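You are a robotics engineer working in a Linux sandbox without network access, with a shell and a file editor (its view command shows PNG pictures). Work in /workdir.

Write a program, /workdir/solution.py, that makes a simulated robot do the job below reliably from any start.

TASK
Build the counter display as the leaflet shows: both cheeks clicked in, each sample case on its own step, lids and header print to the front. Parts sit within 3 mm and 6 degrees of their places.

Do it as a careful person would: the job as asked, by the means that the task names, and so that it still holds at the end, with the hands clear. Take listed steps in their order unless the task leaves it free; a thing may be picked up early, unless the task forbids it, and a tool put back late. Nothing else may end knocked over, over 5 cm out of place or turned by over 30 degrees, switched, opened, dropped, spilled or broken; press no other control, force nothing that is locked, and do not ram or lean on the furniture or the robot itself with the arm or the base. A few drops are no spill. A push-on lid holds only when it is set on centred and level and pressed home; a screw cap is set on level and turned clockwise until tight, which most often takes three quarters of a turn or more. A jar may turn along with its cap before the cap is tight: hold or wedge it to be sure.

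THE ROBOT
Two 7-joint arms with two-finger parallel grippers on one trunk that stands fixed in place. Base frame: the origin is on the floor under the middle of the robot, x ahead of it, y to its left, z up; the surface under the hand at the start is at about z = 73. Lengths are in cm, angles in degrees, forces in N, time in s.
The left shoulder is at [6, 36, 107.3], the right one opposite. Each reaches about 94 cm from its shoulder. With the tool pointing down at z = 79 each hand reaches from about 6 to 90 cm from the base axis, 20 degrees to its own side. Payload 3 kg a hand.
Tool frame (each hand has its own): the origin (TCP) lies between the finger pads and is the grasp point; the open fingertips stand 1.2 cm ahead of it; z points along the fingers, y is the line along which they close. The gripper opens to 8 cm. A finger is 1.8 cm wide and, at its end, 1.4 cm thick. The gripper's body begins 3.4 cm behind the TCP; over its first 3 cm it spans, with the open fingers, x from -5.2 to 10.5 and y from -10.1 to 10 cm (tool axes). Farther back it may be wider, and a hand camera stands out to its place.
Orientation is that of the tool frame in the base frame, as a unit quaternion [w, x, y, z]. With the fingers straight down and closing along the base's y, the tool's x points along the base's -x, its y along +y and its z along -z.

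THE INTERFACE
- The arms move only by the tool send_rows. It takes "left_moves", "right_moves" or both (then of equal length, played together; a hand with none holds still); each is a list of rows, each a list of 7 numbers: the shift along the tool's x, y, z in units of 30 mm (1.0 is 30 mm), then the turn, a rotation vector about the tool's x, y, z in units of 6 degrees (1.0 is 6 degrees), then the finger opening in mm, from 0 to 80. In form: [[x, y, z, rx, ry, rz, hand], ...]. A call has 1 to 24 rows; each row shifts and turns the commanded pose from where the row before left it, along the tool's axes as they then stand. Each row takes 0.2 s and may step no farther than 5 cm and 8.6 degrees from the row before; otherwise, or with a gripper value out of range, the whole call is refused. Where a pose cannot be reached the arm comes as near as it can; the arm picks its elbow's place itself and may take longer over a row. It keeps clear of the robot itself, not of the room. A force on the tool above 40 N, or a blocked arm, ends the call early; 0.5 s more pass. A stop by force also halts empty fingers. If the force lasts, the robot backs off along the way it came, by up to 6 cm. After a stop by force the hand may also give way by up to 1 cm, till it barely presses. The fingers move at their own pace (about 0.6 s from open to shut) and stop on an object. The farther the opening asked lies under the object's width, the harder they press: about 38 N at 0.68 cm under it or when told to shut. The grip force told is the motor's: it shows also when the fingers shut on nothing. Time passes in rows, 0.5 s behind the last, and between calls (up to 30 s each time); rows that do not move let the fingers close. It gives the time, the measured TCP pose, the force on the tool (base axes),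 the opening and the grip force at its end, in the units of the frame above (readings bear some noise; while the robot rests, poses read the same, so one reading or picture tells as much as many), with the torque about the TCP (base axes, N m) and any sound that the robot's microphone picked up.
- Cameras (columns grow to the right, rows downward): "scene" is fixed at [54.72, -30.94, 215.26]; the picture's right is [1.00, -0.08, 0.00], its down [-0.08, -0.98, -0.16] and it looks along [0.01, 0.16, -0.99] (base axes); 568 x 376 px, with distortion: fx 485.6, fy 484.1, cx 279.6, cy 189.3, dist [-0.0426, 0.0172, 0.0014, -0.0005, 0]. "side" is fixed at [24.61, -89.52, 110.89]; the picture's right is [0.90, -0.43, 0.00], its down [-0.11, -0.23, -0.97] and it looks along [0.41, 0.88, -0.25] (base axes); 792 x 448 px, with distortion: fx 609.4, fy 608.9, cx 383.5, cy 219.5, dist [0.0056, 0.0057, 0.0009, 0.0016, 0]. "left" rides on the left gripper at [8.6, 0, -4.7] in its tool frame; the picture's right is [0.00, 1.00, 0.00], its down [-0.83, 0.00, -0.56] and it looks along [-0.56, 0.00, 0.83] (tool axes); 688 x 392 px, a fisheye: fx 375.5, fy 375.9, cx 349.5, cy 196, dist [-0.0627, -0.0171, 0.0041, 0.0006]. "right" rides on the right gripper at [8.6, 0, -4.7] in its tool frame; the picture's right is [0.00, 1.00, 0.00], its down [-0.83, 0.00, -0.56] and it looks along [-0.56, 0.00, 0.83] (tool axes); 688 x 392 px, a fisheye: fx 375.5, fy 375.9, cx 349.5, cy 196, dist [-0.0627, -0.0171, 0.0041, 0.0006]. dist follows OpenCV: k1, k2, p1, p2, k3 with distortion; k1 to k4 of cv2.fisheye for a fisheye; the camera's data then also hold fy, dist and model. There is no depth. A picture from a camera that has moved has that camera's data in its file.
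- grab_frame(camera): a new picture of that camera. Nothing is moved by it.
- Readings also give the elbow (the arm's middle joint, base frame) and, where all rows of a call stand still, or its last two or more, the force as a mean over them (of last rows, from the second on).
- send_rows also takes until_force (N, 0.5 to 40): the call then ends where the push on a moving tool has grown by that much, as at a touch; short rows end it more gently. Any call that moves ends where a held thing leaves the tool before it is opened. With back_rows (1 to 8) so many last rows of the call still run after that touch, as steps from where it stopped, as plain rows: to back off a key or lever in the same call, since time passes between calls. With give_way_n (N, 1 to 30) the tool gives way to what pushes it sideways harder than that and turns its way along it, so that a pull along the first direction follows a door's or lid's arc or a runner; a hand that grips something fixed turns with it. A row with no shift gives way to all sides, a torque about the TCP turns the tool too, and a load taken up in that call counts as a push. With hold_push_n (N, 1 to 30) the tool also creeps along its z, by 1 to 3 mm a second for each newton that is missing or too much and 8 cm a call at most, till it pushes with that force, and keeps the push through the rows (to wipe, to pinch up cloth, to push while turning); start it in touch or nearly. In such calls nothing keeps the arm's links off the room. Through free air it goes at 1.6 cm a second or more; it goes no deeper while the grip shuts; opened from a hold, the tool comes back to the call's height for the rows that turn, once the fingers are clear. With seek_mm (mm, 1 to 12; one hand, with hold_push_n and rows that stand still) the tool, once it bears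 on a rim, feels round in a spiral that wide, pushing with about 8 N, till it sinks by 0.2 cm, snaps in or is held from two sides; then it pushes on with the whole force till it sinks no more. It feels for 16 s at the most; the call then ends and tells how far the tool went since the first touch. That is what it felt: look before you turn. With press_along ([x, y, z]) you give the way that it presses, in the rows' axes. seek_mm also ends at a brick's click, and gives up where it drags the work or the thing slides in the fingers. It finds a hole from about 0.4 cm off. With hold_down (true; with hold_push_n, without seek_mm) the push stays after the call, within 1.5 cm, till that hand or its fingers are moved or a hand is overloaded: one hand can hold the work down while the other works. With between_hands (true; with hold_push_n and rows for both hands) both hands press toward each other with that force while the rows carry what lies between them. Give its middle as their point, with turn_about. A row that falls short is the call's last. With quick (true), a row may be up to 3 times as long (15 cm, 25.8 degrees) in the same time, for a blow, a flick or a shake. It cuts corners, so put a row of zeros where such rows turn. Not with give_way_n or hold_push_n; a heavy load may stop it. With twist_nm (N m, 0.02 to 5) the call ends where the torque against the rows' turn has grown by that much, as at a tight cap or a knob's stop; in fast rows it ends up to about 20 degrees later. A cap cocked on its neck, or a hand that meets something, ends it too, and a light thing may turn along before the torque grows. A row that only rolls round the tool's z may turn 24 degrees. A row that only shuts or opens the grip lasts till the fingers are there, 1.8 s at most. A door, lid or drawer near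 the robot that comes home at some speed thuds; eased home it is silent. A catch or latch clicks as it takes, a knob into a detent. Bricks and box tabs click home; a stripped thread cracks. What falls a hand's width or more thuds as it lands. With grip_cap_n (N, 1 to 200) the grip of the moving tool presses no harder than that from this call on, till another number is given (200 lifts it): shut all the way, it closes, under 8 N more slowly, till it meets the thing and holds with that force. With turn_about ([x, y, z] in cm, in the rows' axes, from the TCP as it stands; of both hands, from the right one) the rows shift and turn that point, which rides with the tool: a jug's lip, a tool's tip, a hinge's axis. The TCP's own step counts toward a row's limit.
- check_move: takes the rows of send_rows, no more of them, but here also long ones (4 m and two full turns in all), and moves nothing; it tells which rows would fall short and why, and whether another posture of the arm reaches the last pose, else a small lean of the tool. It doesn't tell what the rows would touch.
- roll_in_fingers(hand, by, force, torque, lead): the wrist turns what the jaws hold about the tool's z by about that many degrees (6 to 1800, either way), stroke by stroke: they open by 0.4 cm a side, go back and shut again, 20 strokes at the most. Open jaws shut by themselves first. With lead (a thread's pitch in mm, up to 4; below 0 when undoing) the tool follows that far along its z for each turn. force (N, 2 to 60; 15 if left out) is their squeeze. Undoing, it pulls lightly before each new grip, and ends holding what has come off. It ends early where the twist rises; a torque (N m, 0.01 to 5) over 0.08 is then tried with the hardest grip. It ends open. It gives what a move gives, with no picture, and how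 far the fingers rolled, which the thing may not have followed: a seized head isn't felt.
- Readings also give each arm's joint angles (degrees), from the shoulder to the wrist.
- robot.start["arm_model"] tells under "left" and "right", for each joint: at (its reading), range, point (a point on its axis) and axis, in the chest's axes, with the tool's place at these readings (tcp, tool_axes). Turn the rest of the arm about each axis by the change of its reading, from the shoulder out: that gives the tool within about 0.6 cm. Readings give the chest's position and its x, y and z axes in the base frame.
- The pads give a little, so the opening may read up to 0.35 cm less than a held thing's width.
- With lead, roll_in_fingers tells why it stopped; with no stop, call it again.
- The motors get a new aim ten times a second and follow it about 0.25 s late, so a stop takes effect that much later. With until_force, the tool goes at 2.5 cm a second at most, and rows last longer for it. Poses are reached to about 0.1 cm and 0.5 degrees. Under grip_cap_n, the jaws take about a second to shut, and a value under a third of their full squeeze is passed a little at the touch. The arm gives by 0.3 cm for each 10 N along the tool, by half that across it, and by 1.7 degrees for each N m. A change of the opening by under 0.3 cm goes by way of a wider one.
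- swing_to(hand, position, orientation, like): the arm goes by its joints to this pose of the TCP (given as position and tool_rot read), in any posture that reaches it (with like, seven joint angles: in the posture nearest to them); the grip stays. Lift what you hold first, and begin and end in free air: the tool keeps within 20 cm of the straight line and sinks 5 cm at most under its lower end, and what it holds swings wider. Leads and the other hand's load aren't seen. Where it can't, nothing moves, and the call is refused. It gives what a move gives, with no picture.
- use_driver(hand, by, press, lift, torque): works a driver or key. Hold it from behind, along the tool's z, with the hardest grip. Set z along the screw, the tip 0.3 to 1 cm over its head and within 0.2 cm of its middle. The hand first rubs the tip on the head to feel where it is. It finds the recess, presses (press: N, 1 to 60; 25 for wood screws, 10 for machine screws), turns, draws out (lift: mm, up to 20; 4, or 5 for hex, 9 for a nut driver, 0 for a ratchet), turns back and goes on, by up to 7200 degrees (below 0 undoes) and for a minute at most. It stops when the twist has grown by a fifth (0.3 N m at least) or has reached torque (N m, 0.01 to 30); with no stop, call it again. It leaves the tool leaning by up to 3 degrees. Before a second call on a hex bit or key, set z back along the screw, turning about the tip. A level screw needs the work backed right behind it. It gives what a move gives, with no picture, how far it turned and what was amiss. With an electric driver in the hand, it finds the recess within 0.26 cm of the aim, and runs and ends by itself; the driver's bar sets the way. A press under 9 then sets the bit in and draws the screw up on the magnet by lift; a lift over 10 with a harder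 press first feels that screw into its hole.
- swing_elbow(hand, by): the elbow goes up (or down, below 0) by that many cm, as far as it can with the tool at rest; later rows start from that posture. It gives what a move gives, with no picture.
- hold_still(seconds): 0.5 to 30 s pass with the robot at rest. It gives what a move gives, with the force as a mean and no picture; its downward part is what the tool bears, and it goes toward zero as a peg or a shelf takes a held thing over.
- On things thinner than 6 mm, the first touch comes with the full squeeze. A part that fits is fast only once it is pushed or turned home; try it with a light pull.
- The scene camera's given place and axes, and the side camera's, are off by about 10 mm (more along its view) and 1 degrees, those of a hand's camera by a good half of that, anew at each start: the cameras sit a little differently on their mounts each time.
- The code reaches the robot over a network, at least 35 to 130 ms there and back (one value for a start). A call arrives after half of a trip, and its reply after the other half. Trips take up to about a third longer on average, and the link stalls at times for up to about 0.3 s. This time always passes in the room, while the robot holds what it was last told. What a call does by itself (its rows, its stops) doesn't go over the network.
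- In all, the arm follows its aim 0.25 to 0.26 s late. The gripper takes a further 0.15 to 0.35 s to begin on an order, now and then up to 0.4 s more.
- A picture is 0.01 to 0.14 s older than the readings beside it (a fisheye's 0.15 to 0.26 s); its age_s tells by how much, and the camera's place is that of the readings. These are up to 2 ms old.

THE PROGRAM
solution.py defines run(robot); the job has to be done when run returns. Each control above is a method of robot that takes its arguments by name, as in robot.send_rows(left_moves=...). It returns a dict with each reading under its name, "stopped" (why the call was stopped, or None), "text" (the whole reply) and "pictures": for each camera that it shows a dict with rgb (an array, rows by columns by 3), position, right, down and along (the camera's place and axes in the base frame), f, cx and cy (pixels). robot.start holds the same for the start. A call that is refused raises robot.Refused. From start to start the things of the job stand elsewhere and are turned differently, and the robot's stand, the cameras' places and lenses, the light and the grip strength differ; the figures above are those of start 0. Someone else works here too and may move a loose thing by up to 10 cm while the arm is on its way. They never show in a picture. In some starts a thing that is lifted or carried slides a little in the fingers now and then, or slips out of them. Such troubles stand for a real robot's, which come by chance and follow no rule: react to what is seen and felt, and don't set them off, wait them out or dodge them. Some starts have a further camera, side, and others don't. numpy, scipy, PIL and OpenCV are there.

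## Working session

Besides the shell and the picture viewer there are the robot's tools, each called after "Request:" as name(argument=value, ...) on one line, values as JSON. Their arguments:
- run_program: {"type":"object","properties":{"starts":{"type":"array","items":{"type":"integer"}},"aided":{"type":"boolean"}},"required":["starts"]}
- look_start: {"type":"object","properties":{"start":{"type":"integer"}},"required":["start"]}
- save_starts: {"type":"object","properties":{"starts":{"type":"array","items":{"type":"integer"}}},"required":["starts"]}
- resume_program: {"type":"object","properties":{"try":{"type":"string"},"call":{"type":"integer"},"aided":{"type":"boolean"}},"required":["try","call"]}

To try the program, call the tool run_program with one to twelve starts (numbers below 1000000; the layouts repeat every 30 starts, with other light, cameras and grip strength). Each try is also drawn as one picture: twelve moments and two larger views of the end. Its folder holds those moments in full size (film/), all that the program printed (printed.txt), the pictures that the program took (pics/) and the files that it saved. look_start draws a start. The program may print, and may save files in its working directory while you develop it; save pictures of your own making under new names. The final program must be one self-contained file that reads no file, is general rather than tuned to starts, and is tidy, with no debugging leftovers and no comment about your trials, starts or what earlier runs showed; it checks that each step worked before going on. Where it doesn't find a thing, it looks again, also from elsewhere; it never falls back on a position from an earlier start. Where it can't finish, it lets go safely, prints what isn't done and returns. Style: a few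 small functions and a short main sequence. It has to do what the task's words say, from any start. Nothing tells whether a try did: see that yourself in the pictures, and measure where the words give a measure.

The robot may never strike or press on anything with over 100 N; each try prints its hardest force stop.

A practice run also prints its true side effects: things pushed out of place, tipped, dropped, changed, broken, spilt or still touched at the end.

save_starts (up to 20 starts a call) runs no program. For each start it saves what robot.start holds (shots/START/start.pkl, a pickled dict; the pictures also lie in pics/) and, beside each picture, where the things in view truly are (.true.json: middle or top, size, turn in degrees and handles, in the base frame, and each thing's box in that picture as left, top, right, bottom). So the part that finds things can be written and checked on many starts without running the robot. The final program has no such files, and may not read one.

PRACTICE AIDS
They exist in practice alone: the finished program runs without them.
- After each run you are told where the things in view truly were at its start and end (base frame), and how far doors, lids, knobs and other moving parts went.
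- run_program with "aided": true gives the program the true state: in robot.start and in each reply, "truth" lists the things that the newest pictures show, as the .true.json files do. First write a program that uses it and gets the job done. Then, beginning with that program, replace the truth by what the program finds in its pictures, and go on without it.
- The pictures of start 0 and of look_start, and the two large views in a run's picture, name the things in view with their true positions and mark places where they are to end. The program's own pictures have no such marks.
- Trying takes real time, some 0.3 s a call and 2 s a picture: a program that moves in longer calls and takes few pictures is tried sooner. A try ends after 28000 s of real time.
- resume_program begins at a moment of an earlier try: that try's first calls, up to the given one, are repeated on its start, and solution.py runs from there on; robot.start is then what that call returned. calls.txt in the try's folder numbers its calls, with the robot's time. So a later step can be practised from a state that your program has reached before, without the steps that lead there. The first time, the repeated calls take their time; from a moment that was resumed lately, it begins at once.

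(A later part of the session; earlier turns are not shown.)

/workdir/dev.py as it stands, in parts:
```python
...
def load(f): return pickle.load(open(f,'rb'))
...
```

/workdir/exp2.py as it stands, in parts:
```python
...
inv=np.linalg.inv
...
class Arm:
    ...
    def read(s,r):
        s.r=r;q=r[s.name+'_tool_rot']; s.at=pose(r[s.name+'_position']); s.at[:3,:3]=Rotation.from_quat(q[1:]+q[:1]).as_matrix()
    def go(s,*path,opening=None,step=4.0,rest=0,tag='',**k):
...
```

View /workdir/v/a.png

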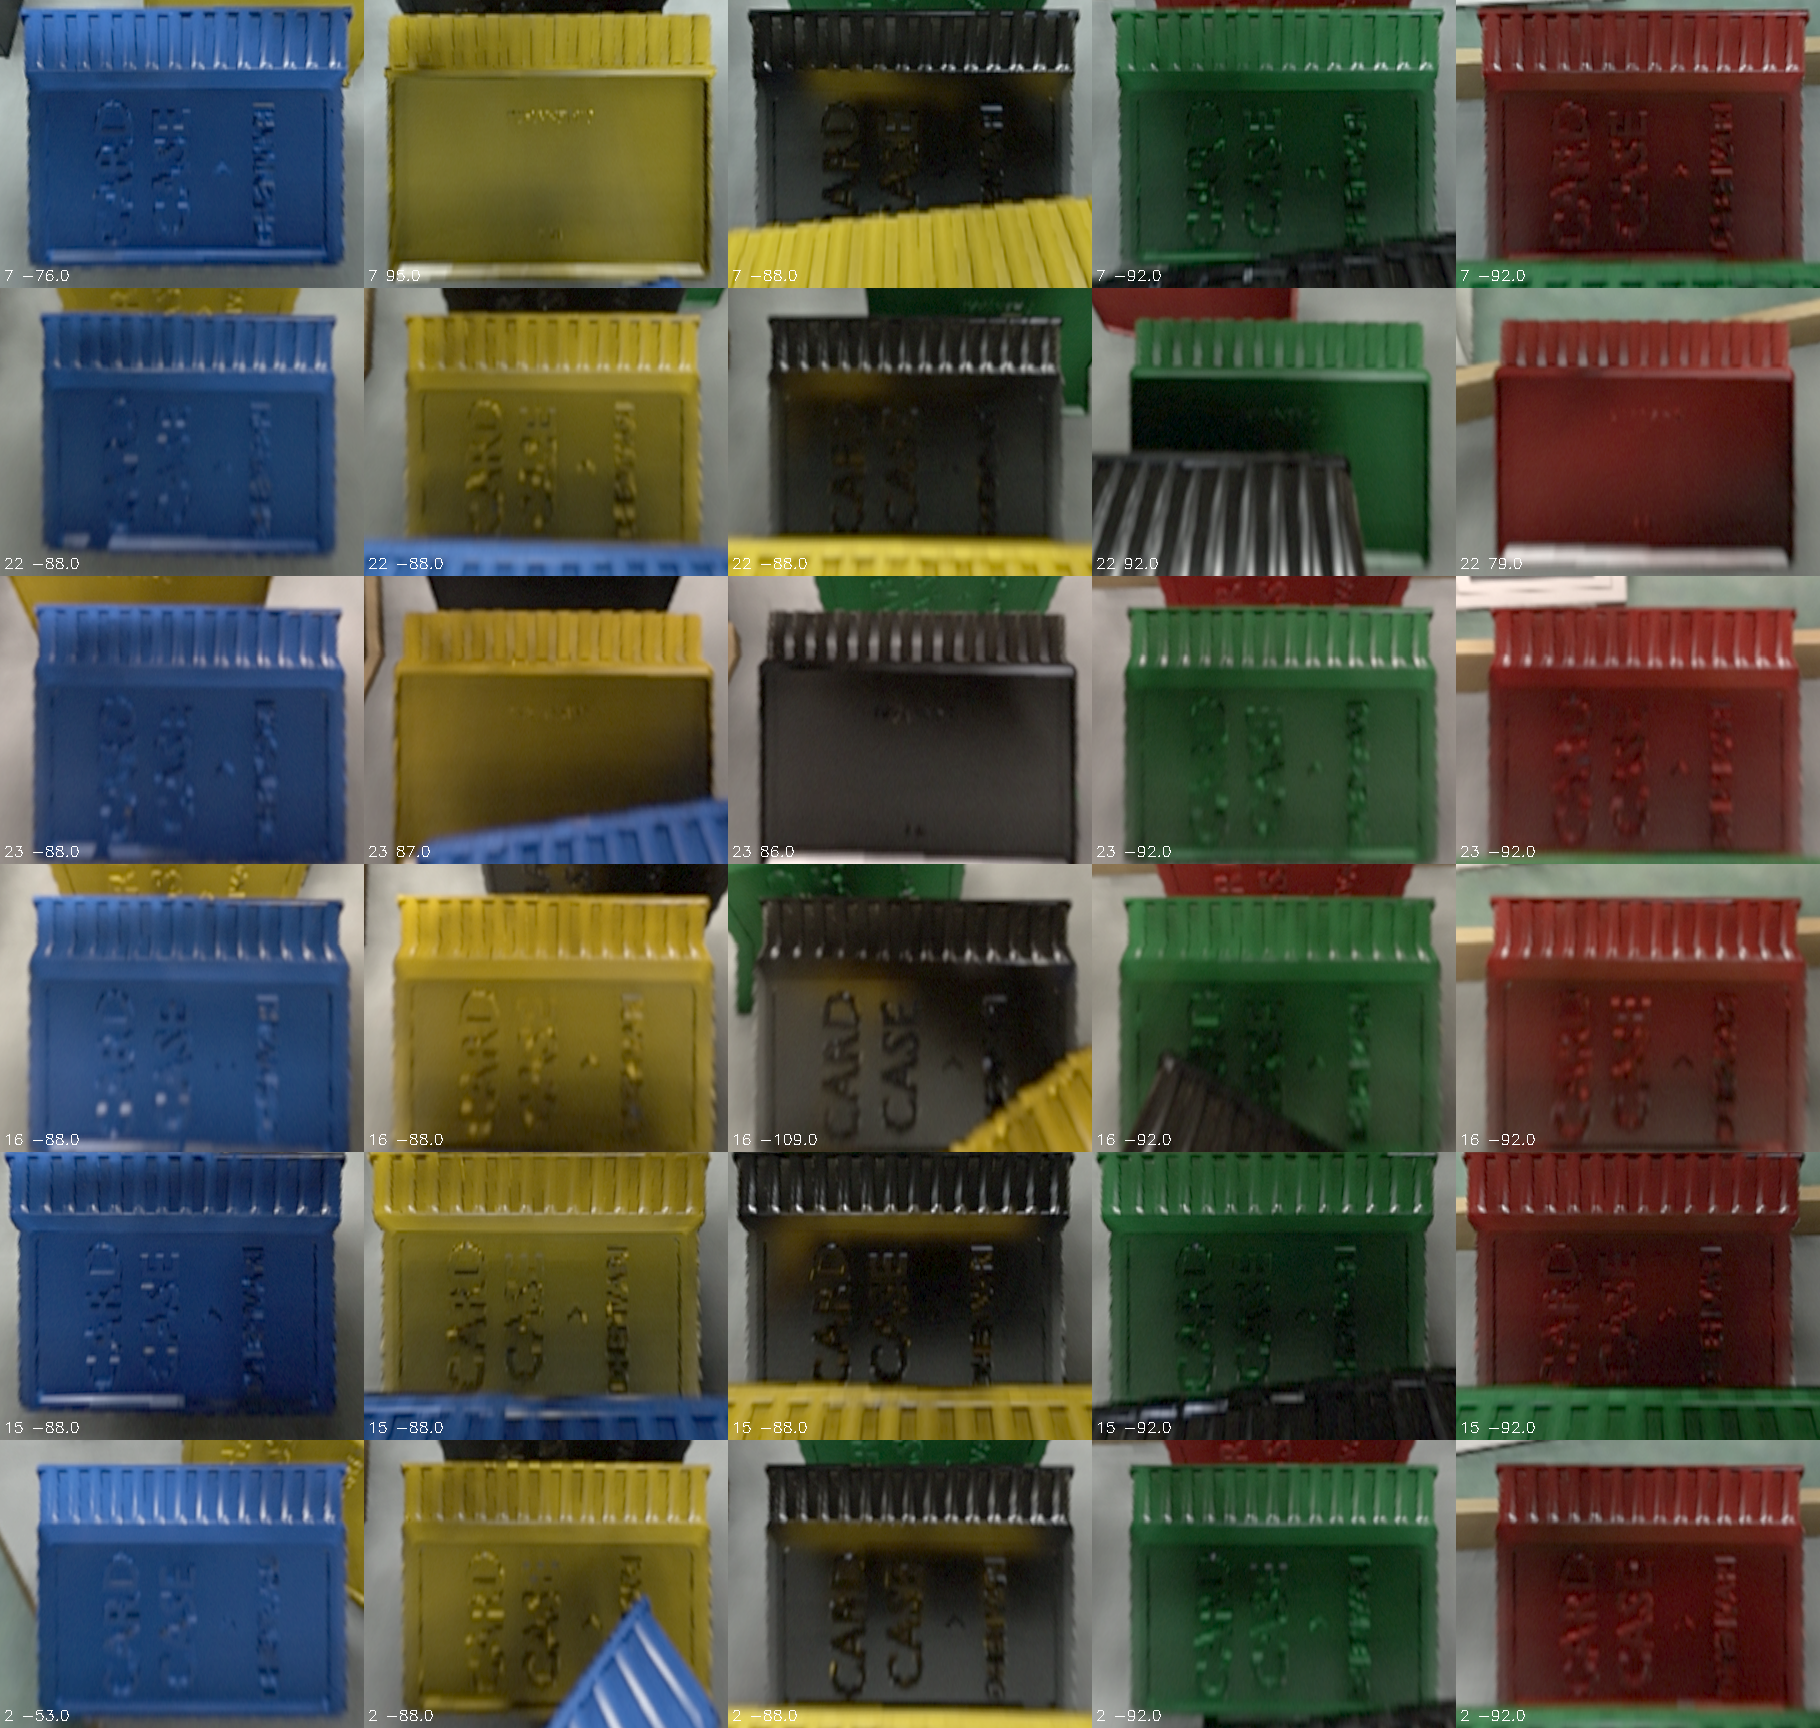

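```bash
mkdir -p /workdir/src; cd /workdir; cat > src/a_geometry.py <<'EOF'
"""Builds the counter display: two cheeks, five lips, five sample cases, the header card.

Lengths are in cm, angles in degrees, poses are 4x4 matrices.  Every part has its origin in the
middle of its bottom face, x toward the back of the display, y to the left and z up.  Parts are
found by fitting their outlines to the pictures of the hand cameras.
"""
import itertools
import math

import cv2
import numpy as np
from numpy.linalg import inv, norm
from scipy.spatial.transform import Rotation


class Trouble(Exception):
    """A step did not work."""


# ---------------------------------------------------------------- poses

def pose(xyz=(0, 0, 0), rot=(0, 0, 0)):
    T = np.eye(4)
    T[:3, :3] = Rotation.from_rotvec(rot, degrees=True).as_matrix()
    T[:3, 3] = xyz
    return T


def six(T):
    """Shift and rotation vector of a pose."""
    return np.r_[T[:3, 3], Rotation.from_matrix(T[:3, :3]).as_rotvec(degrees=True)]


def apply(T, points):
    return np.asarray(points) @ T[:3, :3].T + T[:3, 3]


def up(T, height):
    return pose((0, 0, height)) @ T


def heading(T):
    return math.degrees(math.atan2(-T[0, 1], T[1, 1]))


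def upright(T):
    return pose(T[:3, 3], (0, 0, heading(T)))


def tool(xyz, yaw=0, lean=0):
    """A hand pointing down, its camera facing yaw, its wrist leaning to the camera's side."""
    return pose(xyz, (0, 0, yaw)) @ pose(rot=(0, 180 - lean, 0))


def between(A, B, share):
    d = six(inv(A) @ B) * share
    return A @ pose(d[:3], d[3:])


# ---------------------------------------------------------------- shapes

def prism(profile, y0, y1):
    """Bounding planes of a convex, counter-clockwise (x, z) profile drawn out along y."""
    a = np.array(profile, float)
    side = np.roll(a, -1, 0) - a
    nx, nz = (np.c_[side[:, 1], -side[:, 0]] / norm(side, axis=1)[:, None]).T
    return np.vstack([np.c_[nx, 0 * nx, nz, nx * a[:, 0] + nz * a[:, 1]],
                      [0, 1, 0, max(y0, y1)], [0, -1, 0, -min(y0, y1)]])


def box(x0, x1, y0, y1, z0, z1):
    return prism([(x0, z0), (x1, z0), (x1, z1), (x0, z1)], y0, y1)


def cloud(x0, x1, y0, y1, z0, z1, gap=1.0):
    """Points on the surface of a box."""
    axes = [np.linspace(a, b, math.ceil(abs(b - a) / gap) + 1) for a, b in ((x0, x1), (y0, y1), (z0, z1))]
    return np.array([p for p in itertools.product(*axes) if any(v in (a[0], a[-1]) for v, a in zip(p, axes))])


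class Shape:
    """Convex solids, and points with directions along the edges that show in pictures."""

    def __init__(self, solids, edges, gap=0.4):
        self.solids = np.array(solids)
        points, ways = [], []
        for a, b in np.array(edges, float):
            length = norm(b - a)
            marks = np.linspace(0.4, length - 0.4, int((length - 0.8) / gap) + 1) if length > 1 else [length / 2]
            points += [a + (b - a) * m / length for m in marks]
            ways += [(b - a) / length] * len(marks)
        self.points, self.ways = np.array(points), np.array(ways)


def slab(profile, half, extra=()):
    edges = []
    for (x0, z0), (x1, z1) in zip(profile, profile[1:] + profile[:1]):
        edges += [((x0, -half, z0), (x0, half, z0))] + [((x0, y, z0), (x1, y, z1)) for y in (-half, half)]
    return Shape([prism(profile, -half, half), *extra], edges)


def plate(thickness, length, height):
    x = thickness / 2
    return slab([(-x, 0), (x, 0), (x, height), (-x, height)], length / 2)


def cheek_shape(side):
    rails = [box(x - 0.5, x + 0.5, -side * 0.4, -side * 0.8, x / 2 + 6.3, x / 2 + 9.3) for x in range(-10, 10, 4)]
    rails.append(box(9.5, 10.5, -side * 0.4, -side * 0.8, 9.3, 14.8))
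    return slab([(-10.63, 0), (10.63, 0), (10.63, 15.8), (-10.63, 5.57)], 0.4, rails)


def foot_shape():
    xs, zs = (-10.6, -6.6, -2.6, 1.4, 5.4, 10.6), (1.8, 3.8, 5.8, 7.8, 9.8)
    solids = [box(-11.6, 11.6, -8.8, 8.8, 0, 0.6)] + [box(x, 10.6, -6.55, 6.55, 0, z) for x, z in zip(xs, zs)]
    edges = [((x, -6.55, z), (x, 6.55, z)) for i, z in enumerate(zs) for x in xs[i:i + 2]][1:]
    for s in (1, -1):
        solids += [box(-11.6, 11.6, s * 7.65, s * 8.8, 0, 1.8), box(*sorted((s * 10.78, s * 11.6)), -8.8, 8.8, 0, 1.8)]
        edges += [((s * 11.58, -8.8, 1.8), (s * 11.58, 8.8, 1.8)), ((-11.6, s * 8.8, 1.8), (11.6, s * 8.8, 1.8)),
                  ((-10.78, s * 7.65, 1.8), (10.78, s * 7.65, 1.8))]
        edges += [((xs[i], s * 6.55, z), (xs[i + 1], s * 6.55, z)) for i, z in enumerate(zs)]
        edges += [((x, s * 6.55, z - 2), (x, s * 6.55, z)) for x, z in zip(xs[1:], zs[1:])]
    return Shape(solids, edges)


FOOT, LIP, CASE, HEADER = foot_shape(), plate(0.3, 13.1, 3.8), plate(2.5, 12.4, 7.95), plate(0.3, 13.1, 15.2)


class Part:
    """A thing with a pose of its own, or one given relative to the part that it sits in."""

    def __init__(self, name, shape, local=None):
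        self.name, self.shape, self.local, self.base = name, shape, local, None

    @property
    def pose(self):
        return self.local if self.base is None else self.base.pose @ self.local

    def put(self, T, base=None):
        self.base, self.local = base, T if base is None else inv(base.pose) @ T


def hidden(eye, points, solids):
    """Which points lie behind one of the solids, seen from the eye."""
    way = eye - points
    start = points + way * (0.06 / norm(way, axis=1))[:, None]
    room = solids[:, :, 3:] - 0.002 - solids[:, :, :3] @ start.T
    rate = solids[:, :, :3] @ way.T
    t = room / np.where(abs(rate) < 1e-9, 1e-9, rate)
    return (np.where(rate <= -1e-9, t, 0).max(1).clip(0) < np.where(rate > -1e-9, t, 1).min(1).clip(None, 1)).any(0)


def distance(points, parts):
    """About how near the points come to the parts; below 0 where they lie inside one."""
    nearest = np.inf
    for part in parts:
        solids, local = part.shape.solids, apply(inv(part.pose), points)
        nearest = min(nearest, (solids[:, :, :3] @ local.T - solids[:, :, 3:]).max(1).min())
    return nearest
EOF
cat > src/b_vision.py <<'EOF'


# ---------------------------------------------------------------- pictures

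MOUNT = pose((8.6, 0, -4.7), (0, -34.2, 0)) @ pose(rot=(0, 0, 90))     # hand camera in the tool frame


class Camera:
    """How a hand camera really sits, relative to the place that it reports."""

    def __init__(self):
        self.local = np.eye(4)


class View:
    """A picture of a hand camera."""

    def __init__(self, picture, camera, width):
        self.lens, self.camera = picture, camera
        self.rgb = picture["rgb"].astype(np.float32)
        axes = np.array([picture["right"], picture["down"], picture["along"]]).T
        self.reported = pose(picture["position"], Rotation.from_matrix(axes).as_rotvec(degrees=True))
        self.tool = self.reported @ inv(MOUNT)
        self.fingers = np.array([box(-x, x, s * (width / 2 - 0.15), s * (width / 2 + y), z0, z1) for s in (1, -1)
                                 for x, y, z0, z1 in ((1.2, 1.7, -1.3, 1.5), (1.4, 2.9, -5, -0.5))])

    @property
    def pose(self):
        return self.reported @ self.camera.local

    def pixels(self, points):
        """Pixel places of points given in the camera's frame."""
        lens, k = self.lens, self.lens["dist"]
        r = np.hypot(points[..., 0], points[..., 1]) + 1e-9
        a = np.minimum(np.arctan2(r, points[..., 2]), 1.5)
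        a2 = a * a
        scale = a * (1 + a2 * (k[0] + a2 * (k[1] + a2 * (k[2] + a2 * k[3])))) / r
        return np.stack([lens["f"] * points[..., 0] * scale + lens["cx"],
                         lens["fy"] * points[..., 1] * scale + lens["cy"]], -1)

    def project(self, points):
        return self.pixels(apply(inv(self.pose), points))

    def shows(self, uv):
        height, width = self.rgb.shape[:2]
        u, v = uv[..., 0], uv[..., 1]
        return ((u > 5) & (u < width - 6) & (v > 5) & (v < height - 6)
                & (np.hypot(u - self.lens["cx"], v - self.lens["cy"]) < 0.92 * self.lens["f"]))

    def sees(self, points, parts):
        """Which of these points are in the picture and not behind the fingers or the parts."""
        seen = self.shows(self.project(points))
        for T, solids in [(self.tool, self.fingers)] + [(p.pose, p.shape.solids) for p in parts]:
            back = inv(T)
            seen[seen] = ~hidden(apply(back, self.pose[:3, 3]), apply(back, points[seen]), solids)
        return seen

    def outline(self, shape, T, parts):
        """The visible edge points of a shape: own coordinates, pixels, normals in the picture."""
        seen = self.sees(apply(T, shape.points), parts)
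        points, ways = shape.points[seen], shape.ways[seen]
        uv = self.project(apply(T, points))
        run = self.project(apply(T, points + 0.02 * ways)) - uv
        length = norm(run, axis=1)
        keep = length > 0.04
        return points[keep], uv[keep], run[keep, ::-1] * (-1, 1) / length[keep, None]


def sample(image, uv):
    grid = uv.reshape(len(uv), -1, 2).astype(np.float32)
    values = cv2.remap(image, grid[..., 0], grid[..., 1], cv2.INTER_CUBIC, borderMode=cv2.BORDER_REPLICATE)
    return values.reshape(uv.shape[:-1] + image.shape[2:])


def edge_profiles(view, uv, normals, reach):
    """Edge strength across each outline point, and the offsets at which it is taken."""
    across = np.arange(-reach - 1.5, reach + 1.6, 0.5)
    along = normals[:, ::-1] * (1, -1)
    grid = (uv[:, None, None] + across[:, None, None] * normals[:, None, None]
            + np.arange(-3, 4)[:, None] * along[:, None, None])
    colour = sample(view.rgb, grid).mean(2)
    return norm(colour[:, 4:] - colour[:, :-4], axis=2) / 12 ** 0.5, across[2:-2]


def nearest_edges(view, uv, normals, reach):
    """For each outline point the offset of the likeliest edge, and a weight (0 for none)."""
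    strength, offsets = edge_profiles(view, uv, normals, reach)
    a, b, c, offsets = strength[:, :-2], strength[:, 1:-1], strength[:, 2:], offsets[1:-1]
    score = np.where((b >= a) & (b > c) & (b > 1.5), np.minimum(b, 12) ** 0.5 * np.exp(-(offsets / reach) ** 2), 0)
    best = np.arange(len(uv)), score.argmax(1)
    a, b, c = a[best], b[best], c[best]
    found = score[best] > 0
    return (found * (offsets[best[1]] + 0.25 * (a - c) / np.minimum(a - 2 * b + c, -1e-6)),
            found * np.minimum(b / 6, 1))


def match_edges(views, parts, free, reach):
    """Pairs the outline points of the parts that depend on a free pose with edges in the views."""
    matches = []
    for view, part in itertools.product(views, parts):
        if part in free or part.base in free:
            points, uv, normals = view.outline(part.shape, part.pose, parts)
            if len(points):
                offsets, weights = nearest_edges(view, uv, normals, reach)
                matches.append((view, part, points, uv + offsets[:, None] * normals, normals, weights))
    return matches


def fit(views, parts, free, reaches=(6, 4, 2.5, 2)):
    """Moves the free parts and cameras, each with six sigmas of its own, onto the pictures' edges."""
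    columns = {thing: slice(6 * i, 6 * i + 6) for i, thing in enumerate(free)}
    first = {thing: thing.local for thing in free}
    prior = np.concatenate([np.array(sigmas, float) for sigmas in free.values()]) ** -2.0
    change = np.zeros(len(prior))

    def slopes(points, gradient):
        return np.c_[gradient, np.radians(np.cross(points, gradient))]

    for reach in reaches:
        matches = match_edges(views, parts, free, reach)
        for _ in range(4):
            normal, pull = np.diag(prior), prior * change
            for view, part, points, targets, normals, weights in matches:
                M = inv(view.pose) @ part.pose
                seen = apply(M, points)
                across = ((view.pixels(seen + np.eye(4, 3)[:, None] * 1e-3) - targets) * normals).sum(2)
                miss, gradient = across[3], (across[:3] - across[3]).T / 1e-3
                J = np.zeros((len(points), len(prior)))
                if view.camera in free:
                    J[:, columns[view.camera]] = -slopes(seen, gradient)
                if part in free:
                    J[:, columns[part]] = slopes(points, gradient @ M[:3, :3])
                if part.base in free:
                    J[:, columns[part.base]] = slopes(apply(part.local, points), gradient @ (M @ inv(part.local))[:3, :3])
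                weighted = J.T * weights / (1 + (4 * miss / reach) ** 2) / 4
                normal += weighted @ J
                pull += weighted @ miss
            change -= np.linalg.solve(normal, pull)
            for thing, column in columns.items():
                thing.local = first[thing] @ pose(change[column][:3], change[column][3:])


def support(views, parts, part):
    """The share of a part's visible outline that lies on edges in the pictures."""
    hits = [np.zeros(10)]
    for view in views:
        _, uv, normals = view.outline(part.shape, part.pose, parts)
        if len(uv):
            offsets, weights = nearest_edges(view, uv, normals, 2)
            hits.append((abs(offsets) < 1.3) * np.minimum(2 * weights, 1))
    return float(np.concatenate(hits).mean())


def edge_maps(view, slack):
    """For eight directions, how clear an edge lies within slack pixels of each pixel."""
    smooth = cv2.GaussianBlur(np.sqrt(view.rgb + 5), (0, 0), 1)
    gx, gy = (cv2.Sobel(smooth, cv2.CV_32F, *d) / 8 for d in ((1, 0), (0, 1)))
    maps = []
    for angle in np.arange(8) * np.pi / 8:
        c, s = math.cos(angle), math.sin(angle)
        edge = (norm(gx * c + gy * s, axis=2) - 1.5 * norm(gx * s - gy * c, axis=2)).clip(0, 0.3) / 0.3
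        edge = cv2.GaussianBlur(cv2.dilate(edge, np.ones((slack, slack))), (0, 0), 0.3 * slack + 0.5)
        maps.append(edge - 0.7 * cv2.blur(edge, (8 * slack + 9,) * 2))
    return np.array(maps)


def search(views, parts, part, spans, steps, slack):
    """Puts a part at that pose on a grid around its present one whose outline is best seen."""
    axes = [np.arange(-(span // step), span // step + 1) * step if span else [0] for span, step in zip(spans, steps)]
    shifts = np.array(list(itertools.product(*axes[:3])), float)
    middle = part.shape.points.mean(0)
    turns = [pose(middle) @ pose(rot=rot) @ pose(-middle) for rot in itertools.product(*axes[3:])]
    scores = np.zeros((len(turns), len(shifts)))
    for view in views:
        maps = edge_maps(view, slack)
        seen = np.flatnonzero(~hidden(apply(inv(part.pose), view.pose[:3, 3]), part.shape.points, part.shape.solids)
                              & view.sees(apply(part.pose, part.shape.points), parts))
        seen = seen[::len(seen) // 120 + 1]
        M = inv(view.pose) @ part.pose
        for score, turn in zip(scores, turns):
            points = apply(M @ turn, part.shape.points[seen])
            run = view.pixels(apply(M @ turn, part.shape.points[seen] + 0.02 * part.shape.ways[seen])) - view.pixels(points)
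            direction = np.rint(np.arctan2(run[:, 0], -run[:, 1]) * 8 / np.pi).astype(int) % 8
            uv = view.pixels((points + (shifts @ M[:3, :3].T)[:, None]).astype(np.float32))
            shown = view.shows(uv)
            u, v = np.moveaxis(np.rint(uv * shown[..., None]).astype(int), -1, 0)
            score += (maps[direction, v, u] * shown).sum(1)
    turn, shift = np.unravel_index(scores.argmax(), scores.shape)
    part.local = part.local @ pose(shifts[shift]) @ turns[turn]
EOF
cat > tdev.py <<'EOF'
import pickle,time,sys,glob,os
for f in ('a_geometry','b_vision'): exec(open(f'/workdir/src/{f}.py').read())
np.set_printoptions(precision=2,suppress=True,linewidth=170)
def loadv(path,cams):
    a=pickle.load(open(path,'rb')); h=a['hand']
    v=View(a['pic'],cams[h],a['last'][h+'_width']); t=a['truth']; v.truth=t['things'] if isinstance(t,dict) else t; v.last=a['last']
    return v
def draw(view,parts,show=None,sc=1.4,gam=0.6,rot=True):
    im=(255*(view.rgb[:,:,::-1]/255.)**gam).astype(np.uint8)
    im=cv2.resize(im,None,fx=sc,fy=sc,interpolation=cv2.INTER_CUBIC)
    for p in show or parts:
        _,uv,_=view.outline(p.shape,p.pose,parts)
        for u in uv: cv2.circle(im,tuple(int(round(x*16)) for x in (u+.5)*sc-.5),12,(255,0,255),-1,cv2.LINE_AA,4)
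    return im[::-1,::-1].copy() if rot else im
def grid(ims,cols,out='v/a.png'):
    ims=list(ims)
    while len(ims)%cols: ims.append(ims[0]*0)
    cv2.imwrite(out,np.vstack([np.hstack(ims[i:i+cols]) for i in range(0,len(ims),cols)]))
EOF
cat > t1.py <<'EOF'
from tdev import *
res={}
for s in (7,22,23,16,15,2):
    cams={'left':Camera(),'right':Camera()}; R=f'runs/006_start{s}/'
    ov=[loadv(R+h+'_over.pkl',cams) for h in cams]
    F=np.array([t for v in ov for t in v.truth if 'left cheek' in t['name']][0]['centre'])+[1,-14.3,-7.8]
    foot=Part('foot',FOOT,pose((62,0,74.2))); t0=time.process_time()
    search(ov,[],foot,(20,20,0,0,0,24),(1,1,1,1,1,4),5); a=six(foot.pose)-np.r_[F,0,0,0]
    t1=time.process_time()
    ch=[Part('c',cheek_shape(k),foot.pose@pose((-1,k*14.5,0))) for k in (1,-1)]
    parts=[foot]+ch
    MS=(0.6,0.6,0.6,0.7,0.7,0.7)
    V=[loadv(R+h+'_cal%d.pkl'%i,cams) for h in cams for i in range(5)]
    for h,c in cams.items():
        for p in parts: p.first=p.local
        free={c:MS,foot:(2,2,.5,.01,.01,3)}
        free.update({p:(2,2,.5,1,.01,3) for p in ch})
        fit([v for v in ov+V if v.camera is c],parts,free,(14,12,9,6,4,3,2,2))
        print(s,h,six(c.local),'foot',six(foot.pose)-np.r_[F,0,0,0],'cheeks',six(ch[0].pose)[[0,1,2,3,5]]-np.r_[F,0,0],six(ch[1].pose)[[0,1,2,3,5]]-np.r_[F,0,0])
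    free={c:MS for c in cams.values()}; free[foot]=(2,2,.5,.01,.01,3); free.update({p:(2,2,.5,1,.01,3) for p in ch})
    fit(V+ov,parts,free,(3,2,2))
    print('   joint',six(cams['left'].local),six(cams['right'].local),six(foot.pose)-np.r_[F,0,0,0],'coarse',a[[0,1,5]],np.round([support([v],parts,foot) for v in V],2),'%.1f %.1f'%(t1-t0,time.process_time()-t1))
    res[s]=dict(cams={h:c.local for h,c in cams.items()},parts=[p.local for p in parts])
pickle.dump(res,open('cal006.pkl','wb'))
EOF
python3 t1.py
```

```text
7 left [ 0.62  0.46  0.55  0.18 -0.54 -0.72] foot [-0.02  0.01 -0.24 -0.   -0.    0.18] cheeks [-1.14 14.39  0.23  2.48  0.62] [ -1.01 -14.62  -0.2   -0.7    0.28]
7 right [ 0.15 -0.12  0.46  0.14  0.32 -0.11] foot [-0.07  0.13 -0.04  0.    0.    0.  ] cheeks [-1.08 14.61  0.2   3.08  0.16] [ -1.05 -14.37  -0.06   0.22   0.04]
   joint [ 0.63  0.38  0.5  -0.05 -0.47 -0.56] [ 0.15 -0.19  0.49  0.12  0.27 -0.06] [-0.07  0.08 -0.12 -0.    0.   -0.06] coarse [-0.8 -0.5  0. ] [0.94 0.95 0.97 0.92 0.86 0.97 0.96 0.97 0.92 0.94] 1.4 7.3
22 left [ 0.41  0.22  0.4   0.38 -0.   -0.23] foot [-0.   -0.01 -0.13  0.   -0.    0.33] cheeks [-1.07 14.48 -0.05 -0.08  0.33] [ -0.93 -14.61  -0.09  -0.64   0.36]
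22 right [ 0.09  0.22 -1.15  0.33  0.47 -0.15] foot [ 0.06  0.04 -0.07  0.   -0.    0.04] cheeks [-0.84 15.15 -0.53 -0.85 -0.72] [ -0.92 -14.61  -0.04  -0.75  -0.31]
   joint [ 0.44  0.19  0.37  0.3  -0.02 -0.17] [ 0.09  0.09 -1.11  0.16  0.44 -0.28] [ 0.02  0.01 -0.1   0.   -0.    0.18] coarse [ 0.2 -0.5  0. ] [0.96 0.94 0.94 0.93 0.94 0.94 0.9  0.95 0.87 0.9 ] 1.8 6.7
23 left [-0.37 -0.08  0.54 -0.16  0.05 -0.25] foot [-0.03 -0.03 -0.26 -0.   -0.    0.14] cheeks [-1.11 14.33  0.21  2.25  1.  ] [ -0.94 -14.74  -0.15   2.62   1.3 ]
23 right [ 0.26  0.08 -0.4  -0.42  0.27 -0.16] foot [-0.07  0.09 -0.11  0.   -0.   -0.08] cheeks [-1.03 14.72 -0.09  0.79 -0.14] [ -1.04 -14.65  -0.02   2.74   1.56]
   joint [-0.37 -0.14  0.51 -0.3   0.12 -0.17] [ 0.27 -0.06 -0.34 -0.56  0.21 -0.24] [-0.07  0.03 -0.19 -0.    0.   -0.02] coarse [-0.8 -0.5  0. ] [0.95 0.93 0.97 0.95 0.9  0.96 0.91 0.92 0.89 0.87] 1.3 7.6
16 left [-0.32 -0.16  0.74  0.3  -0.14  0.35] foot [ 0.    0.02 -0.17  0.   -0.    0.03] cheeks [-1.01 14.3   0.    2.64  1.24] [ -0.79 -14.96  -0.5    1.68   1.29]
16 right [ 0.36  0.48 -0.01  0.1  -0.1  -0.16] foot [ 0.05  0.08 -0.07  0.   -0.   -0.08] cheeks [-0.91 14.43  0.28  3.13  1.09] [ -0.91 -14.45  -0.01  -0.2   -0.27]
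   joint [-0.31 -0.12  0.69  0.31 -0.14  0.34] [ 0.39  0.4   0.03  0.05 -0.16 -0.24] [ 0.02  0.05 -0.12  0.   -0.    0.01] coarse [ 0.2 -0.5  0. ] [0.98 0.92 0.98 0.95 0.94 0.96 0.92 0.94 0.88 0.87] 1.9 7.4
15 left [-0.46  0.49  0.26  0.42  0.18  0.34] foot [-0.01 -0.02 -0.16 -0.    0.    0.01] cheeks [-0.99 14.45 -0.13 -0.24  0.18] [ -0.99 -14.57  -0.15  -0.2    0.01]
15 right [-0.49 -0.51  0.76 -0.38  0.37 -0.14] foot [-0.04 -0.12 -0.06 -0.   -0.    0.03] cheeks [-1.08 14.12  0.21  2.46  1.47] [ -1.03 -14.67   0.02  -0.38  -0.04]
   joint [-0.46  0.6   0.19  0.53  0.12  0.32] [-0.51 -0.47  0.79 -0.31  0.45 -0.07] [-0.01 -0.07 -0.09 -0.   -0.   -0.02] coarse [0.2 0.5 0. ] [0.97 0.91 0.97 0.94 0.91 0.97 0.88 0.97 0.93 0.87] 1.6 7.8
2 left [-0.28  0.39 -1.55  0.26  0.41 -0.17] foot [-0.03 -0.03 -0.1  -0.   -0.    0.23] cheeks [-1.04 14.51 -0.07  0.19  0.28] [ -0.93 -14.93  -0.43   2.82   0.39]
2 right [ 0.22  0.19 -0.37  0.11  0.44 -0.29] foot [ 0.03 -0.01 -0.06 -0.    0.    0.03] cheeks [-0.95 14.74 -0.18  0.75 -0.08] [ -0.95 -14.56  -0.62   2.86   1.17]
   joint [-0.26  0.42 -1.58  0.29  0.39 -0.16] [ 0.23  0.13 -0.34  0.05  0.44 -0.38] [-0.   -0.02 -0.08 -0.    0.    0.14] coarse [ 0.2 -0.5  0. ] [0.96 0.96 0.97 0.95 0.93 0.97 0.94 0.96 0.9  0.93] 1.6 7.3
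```

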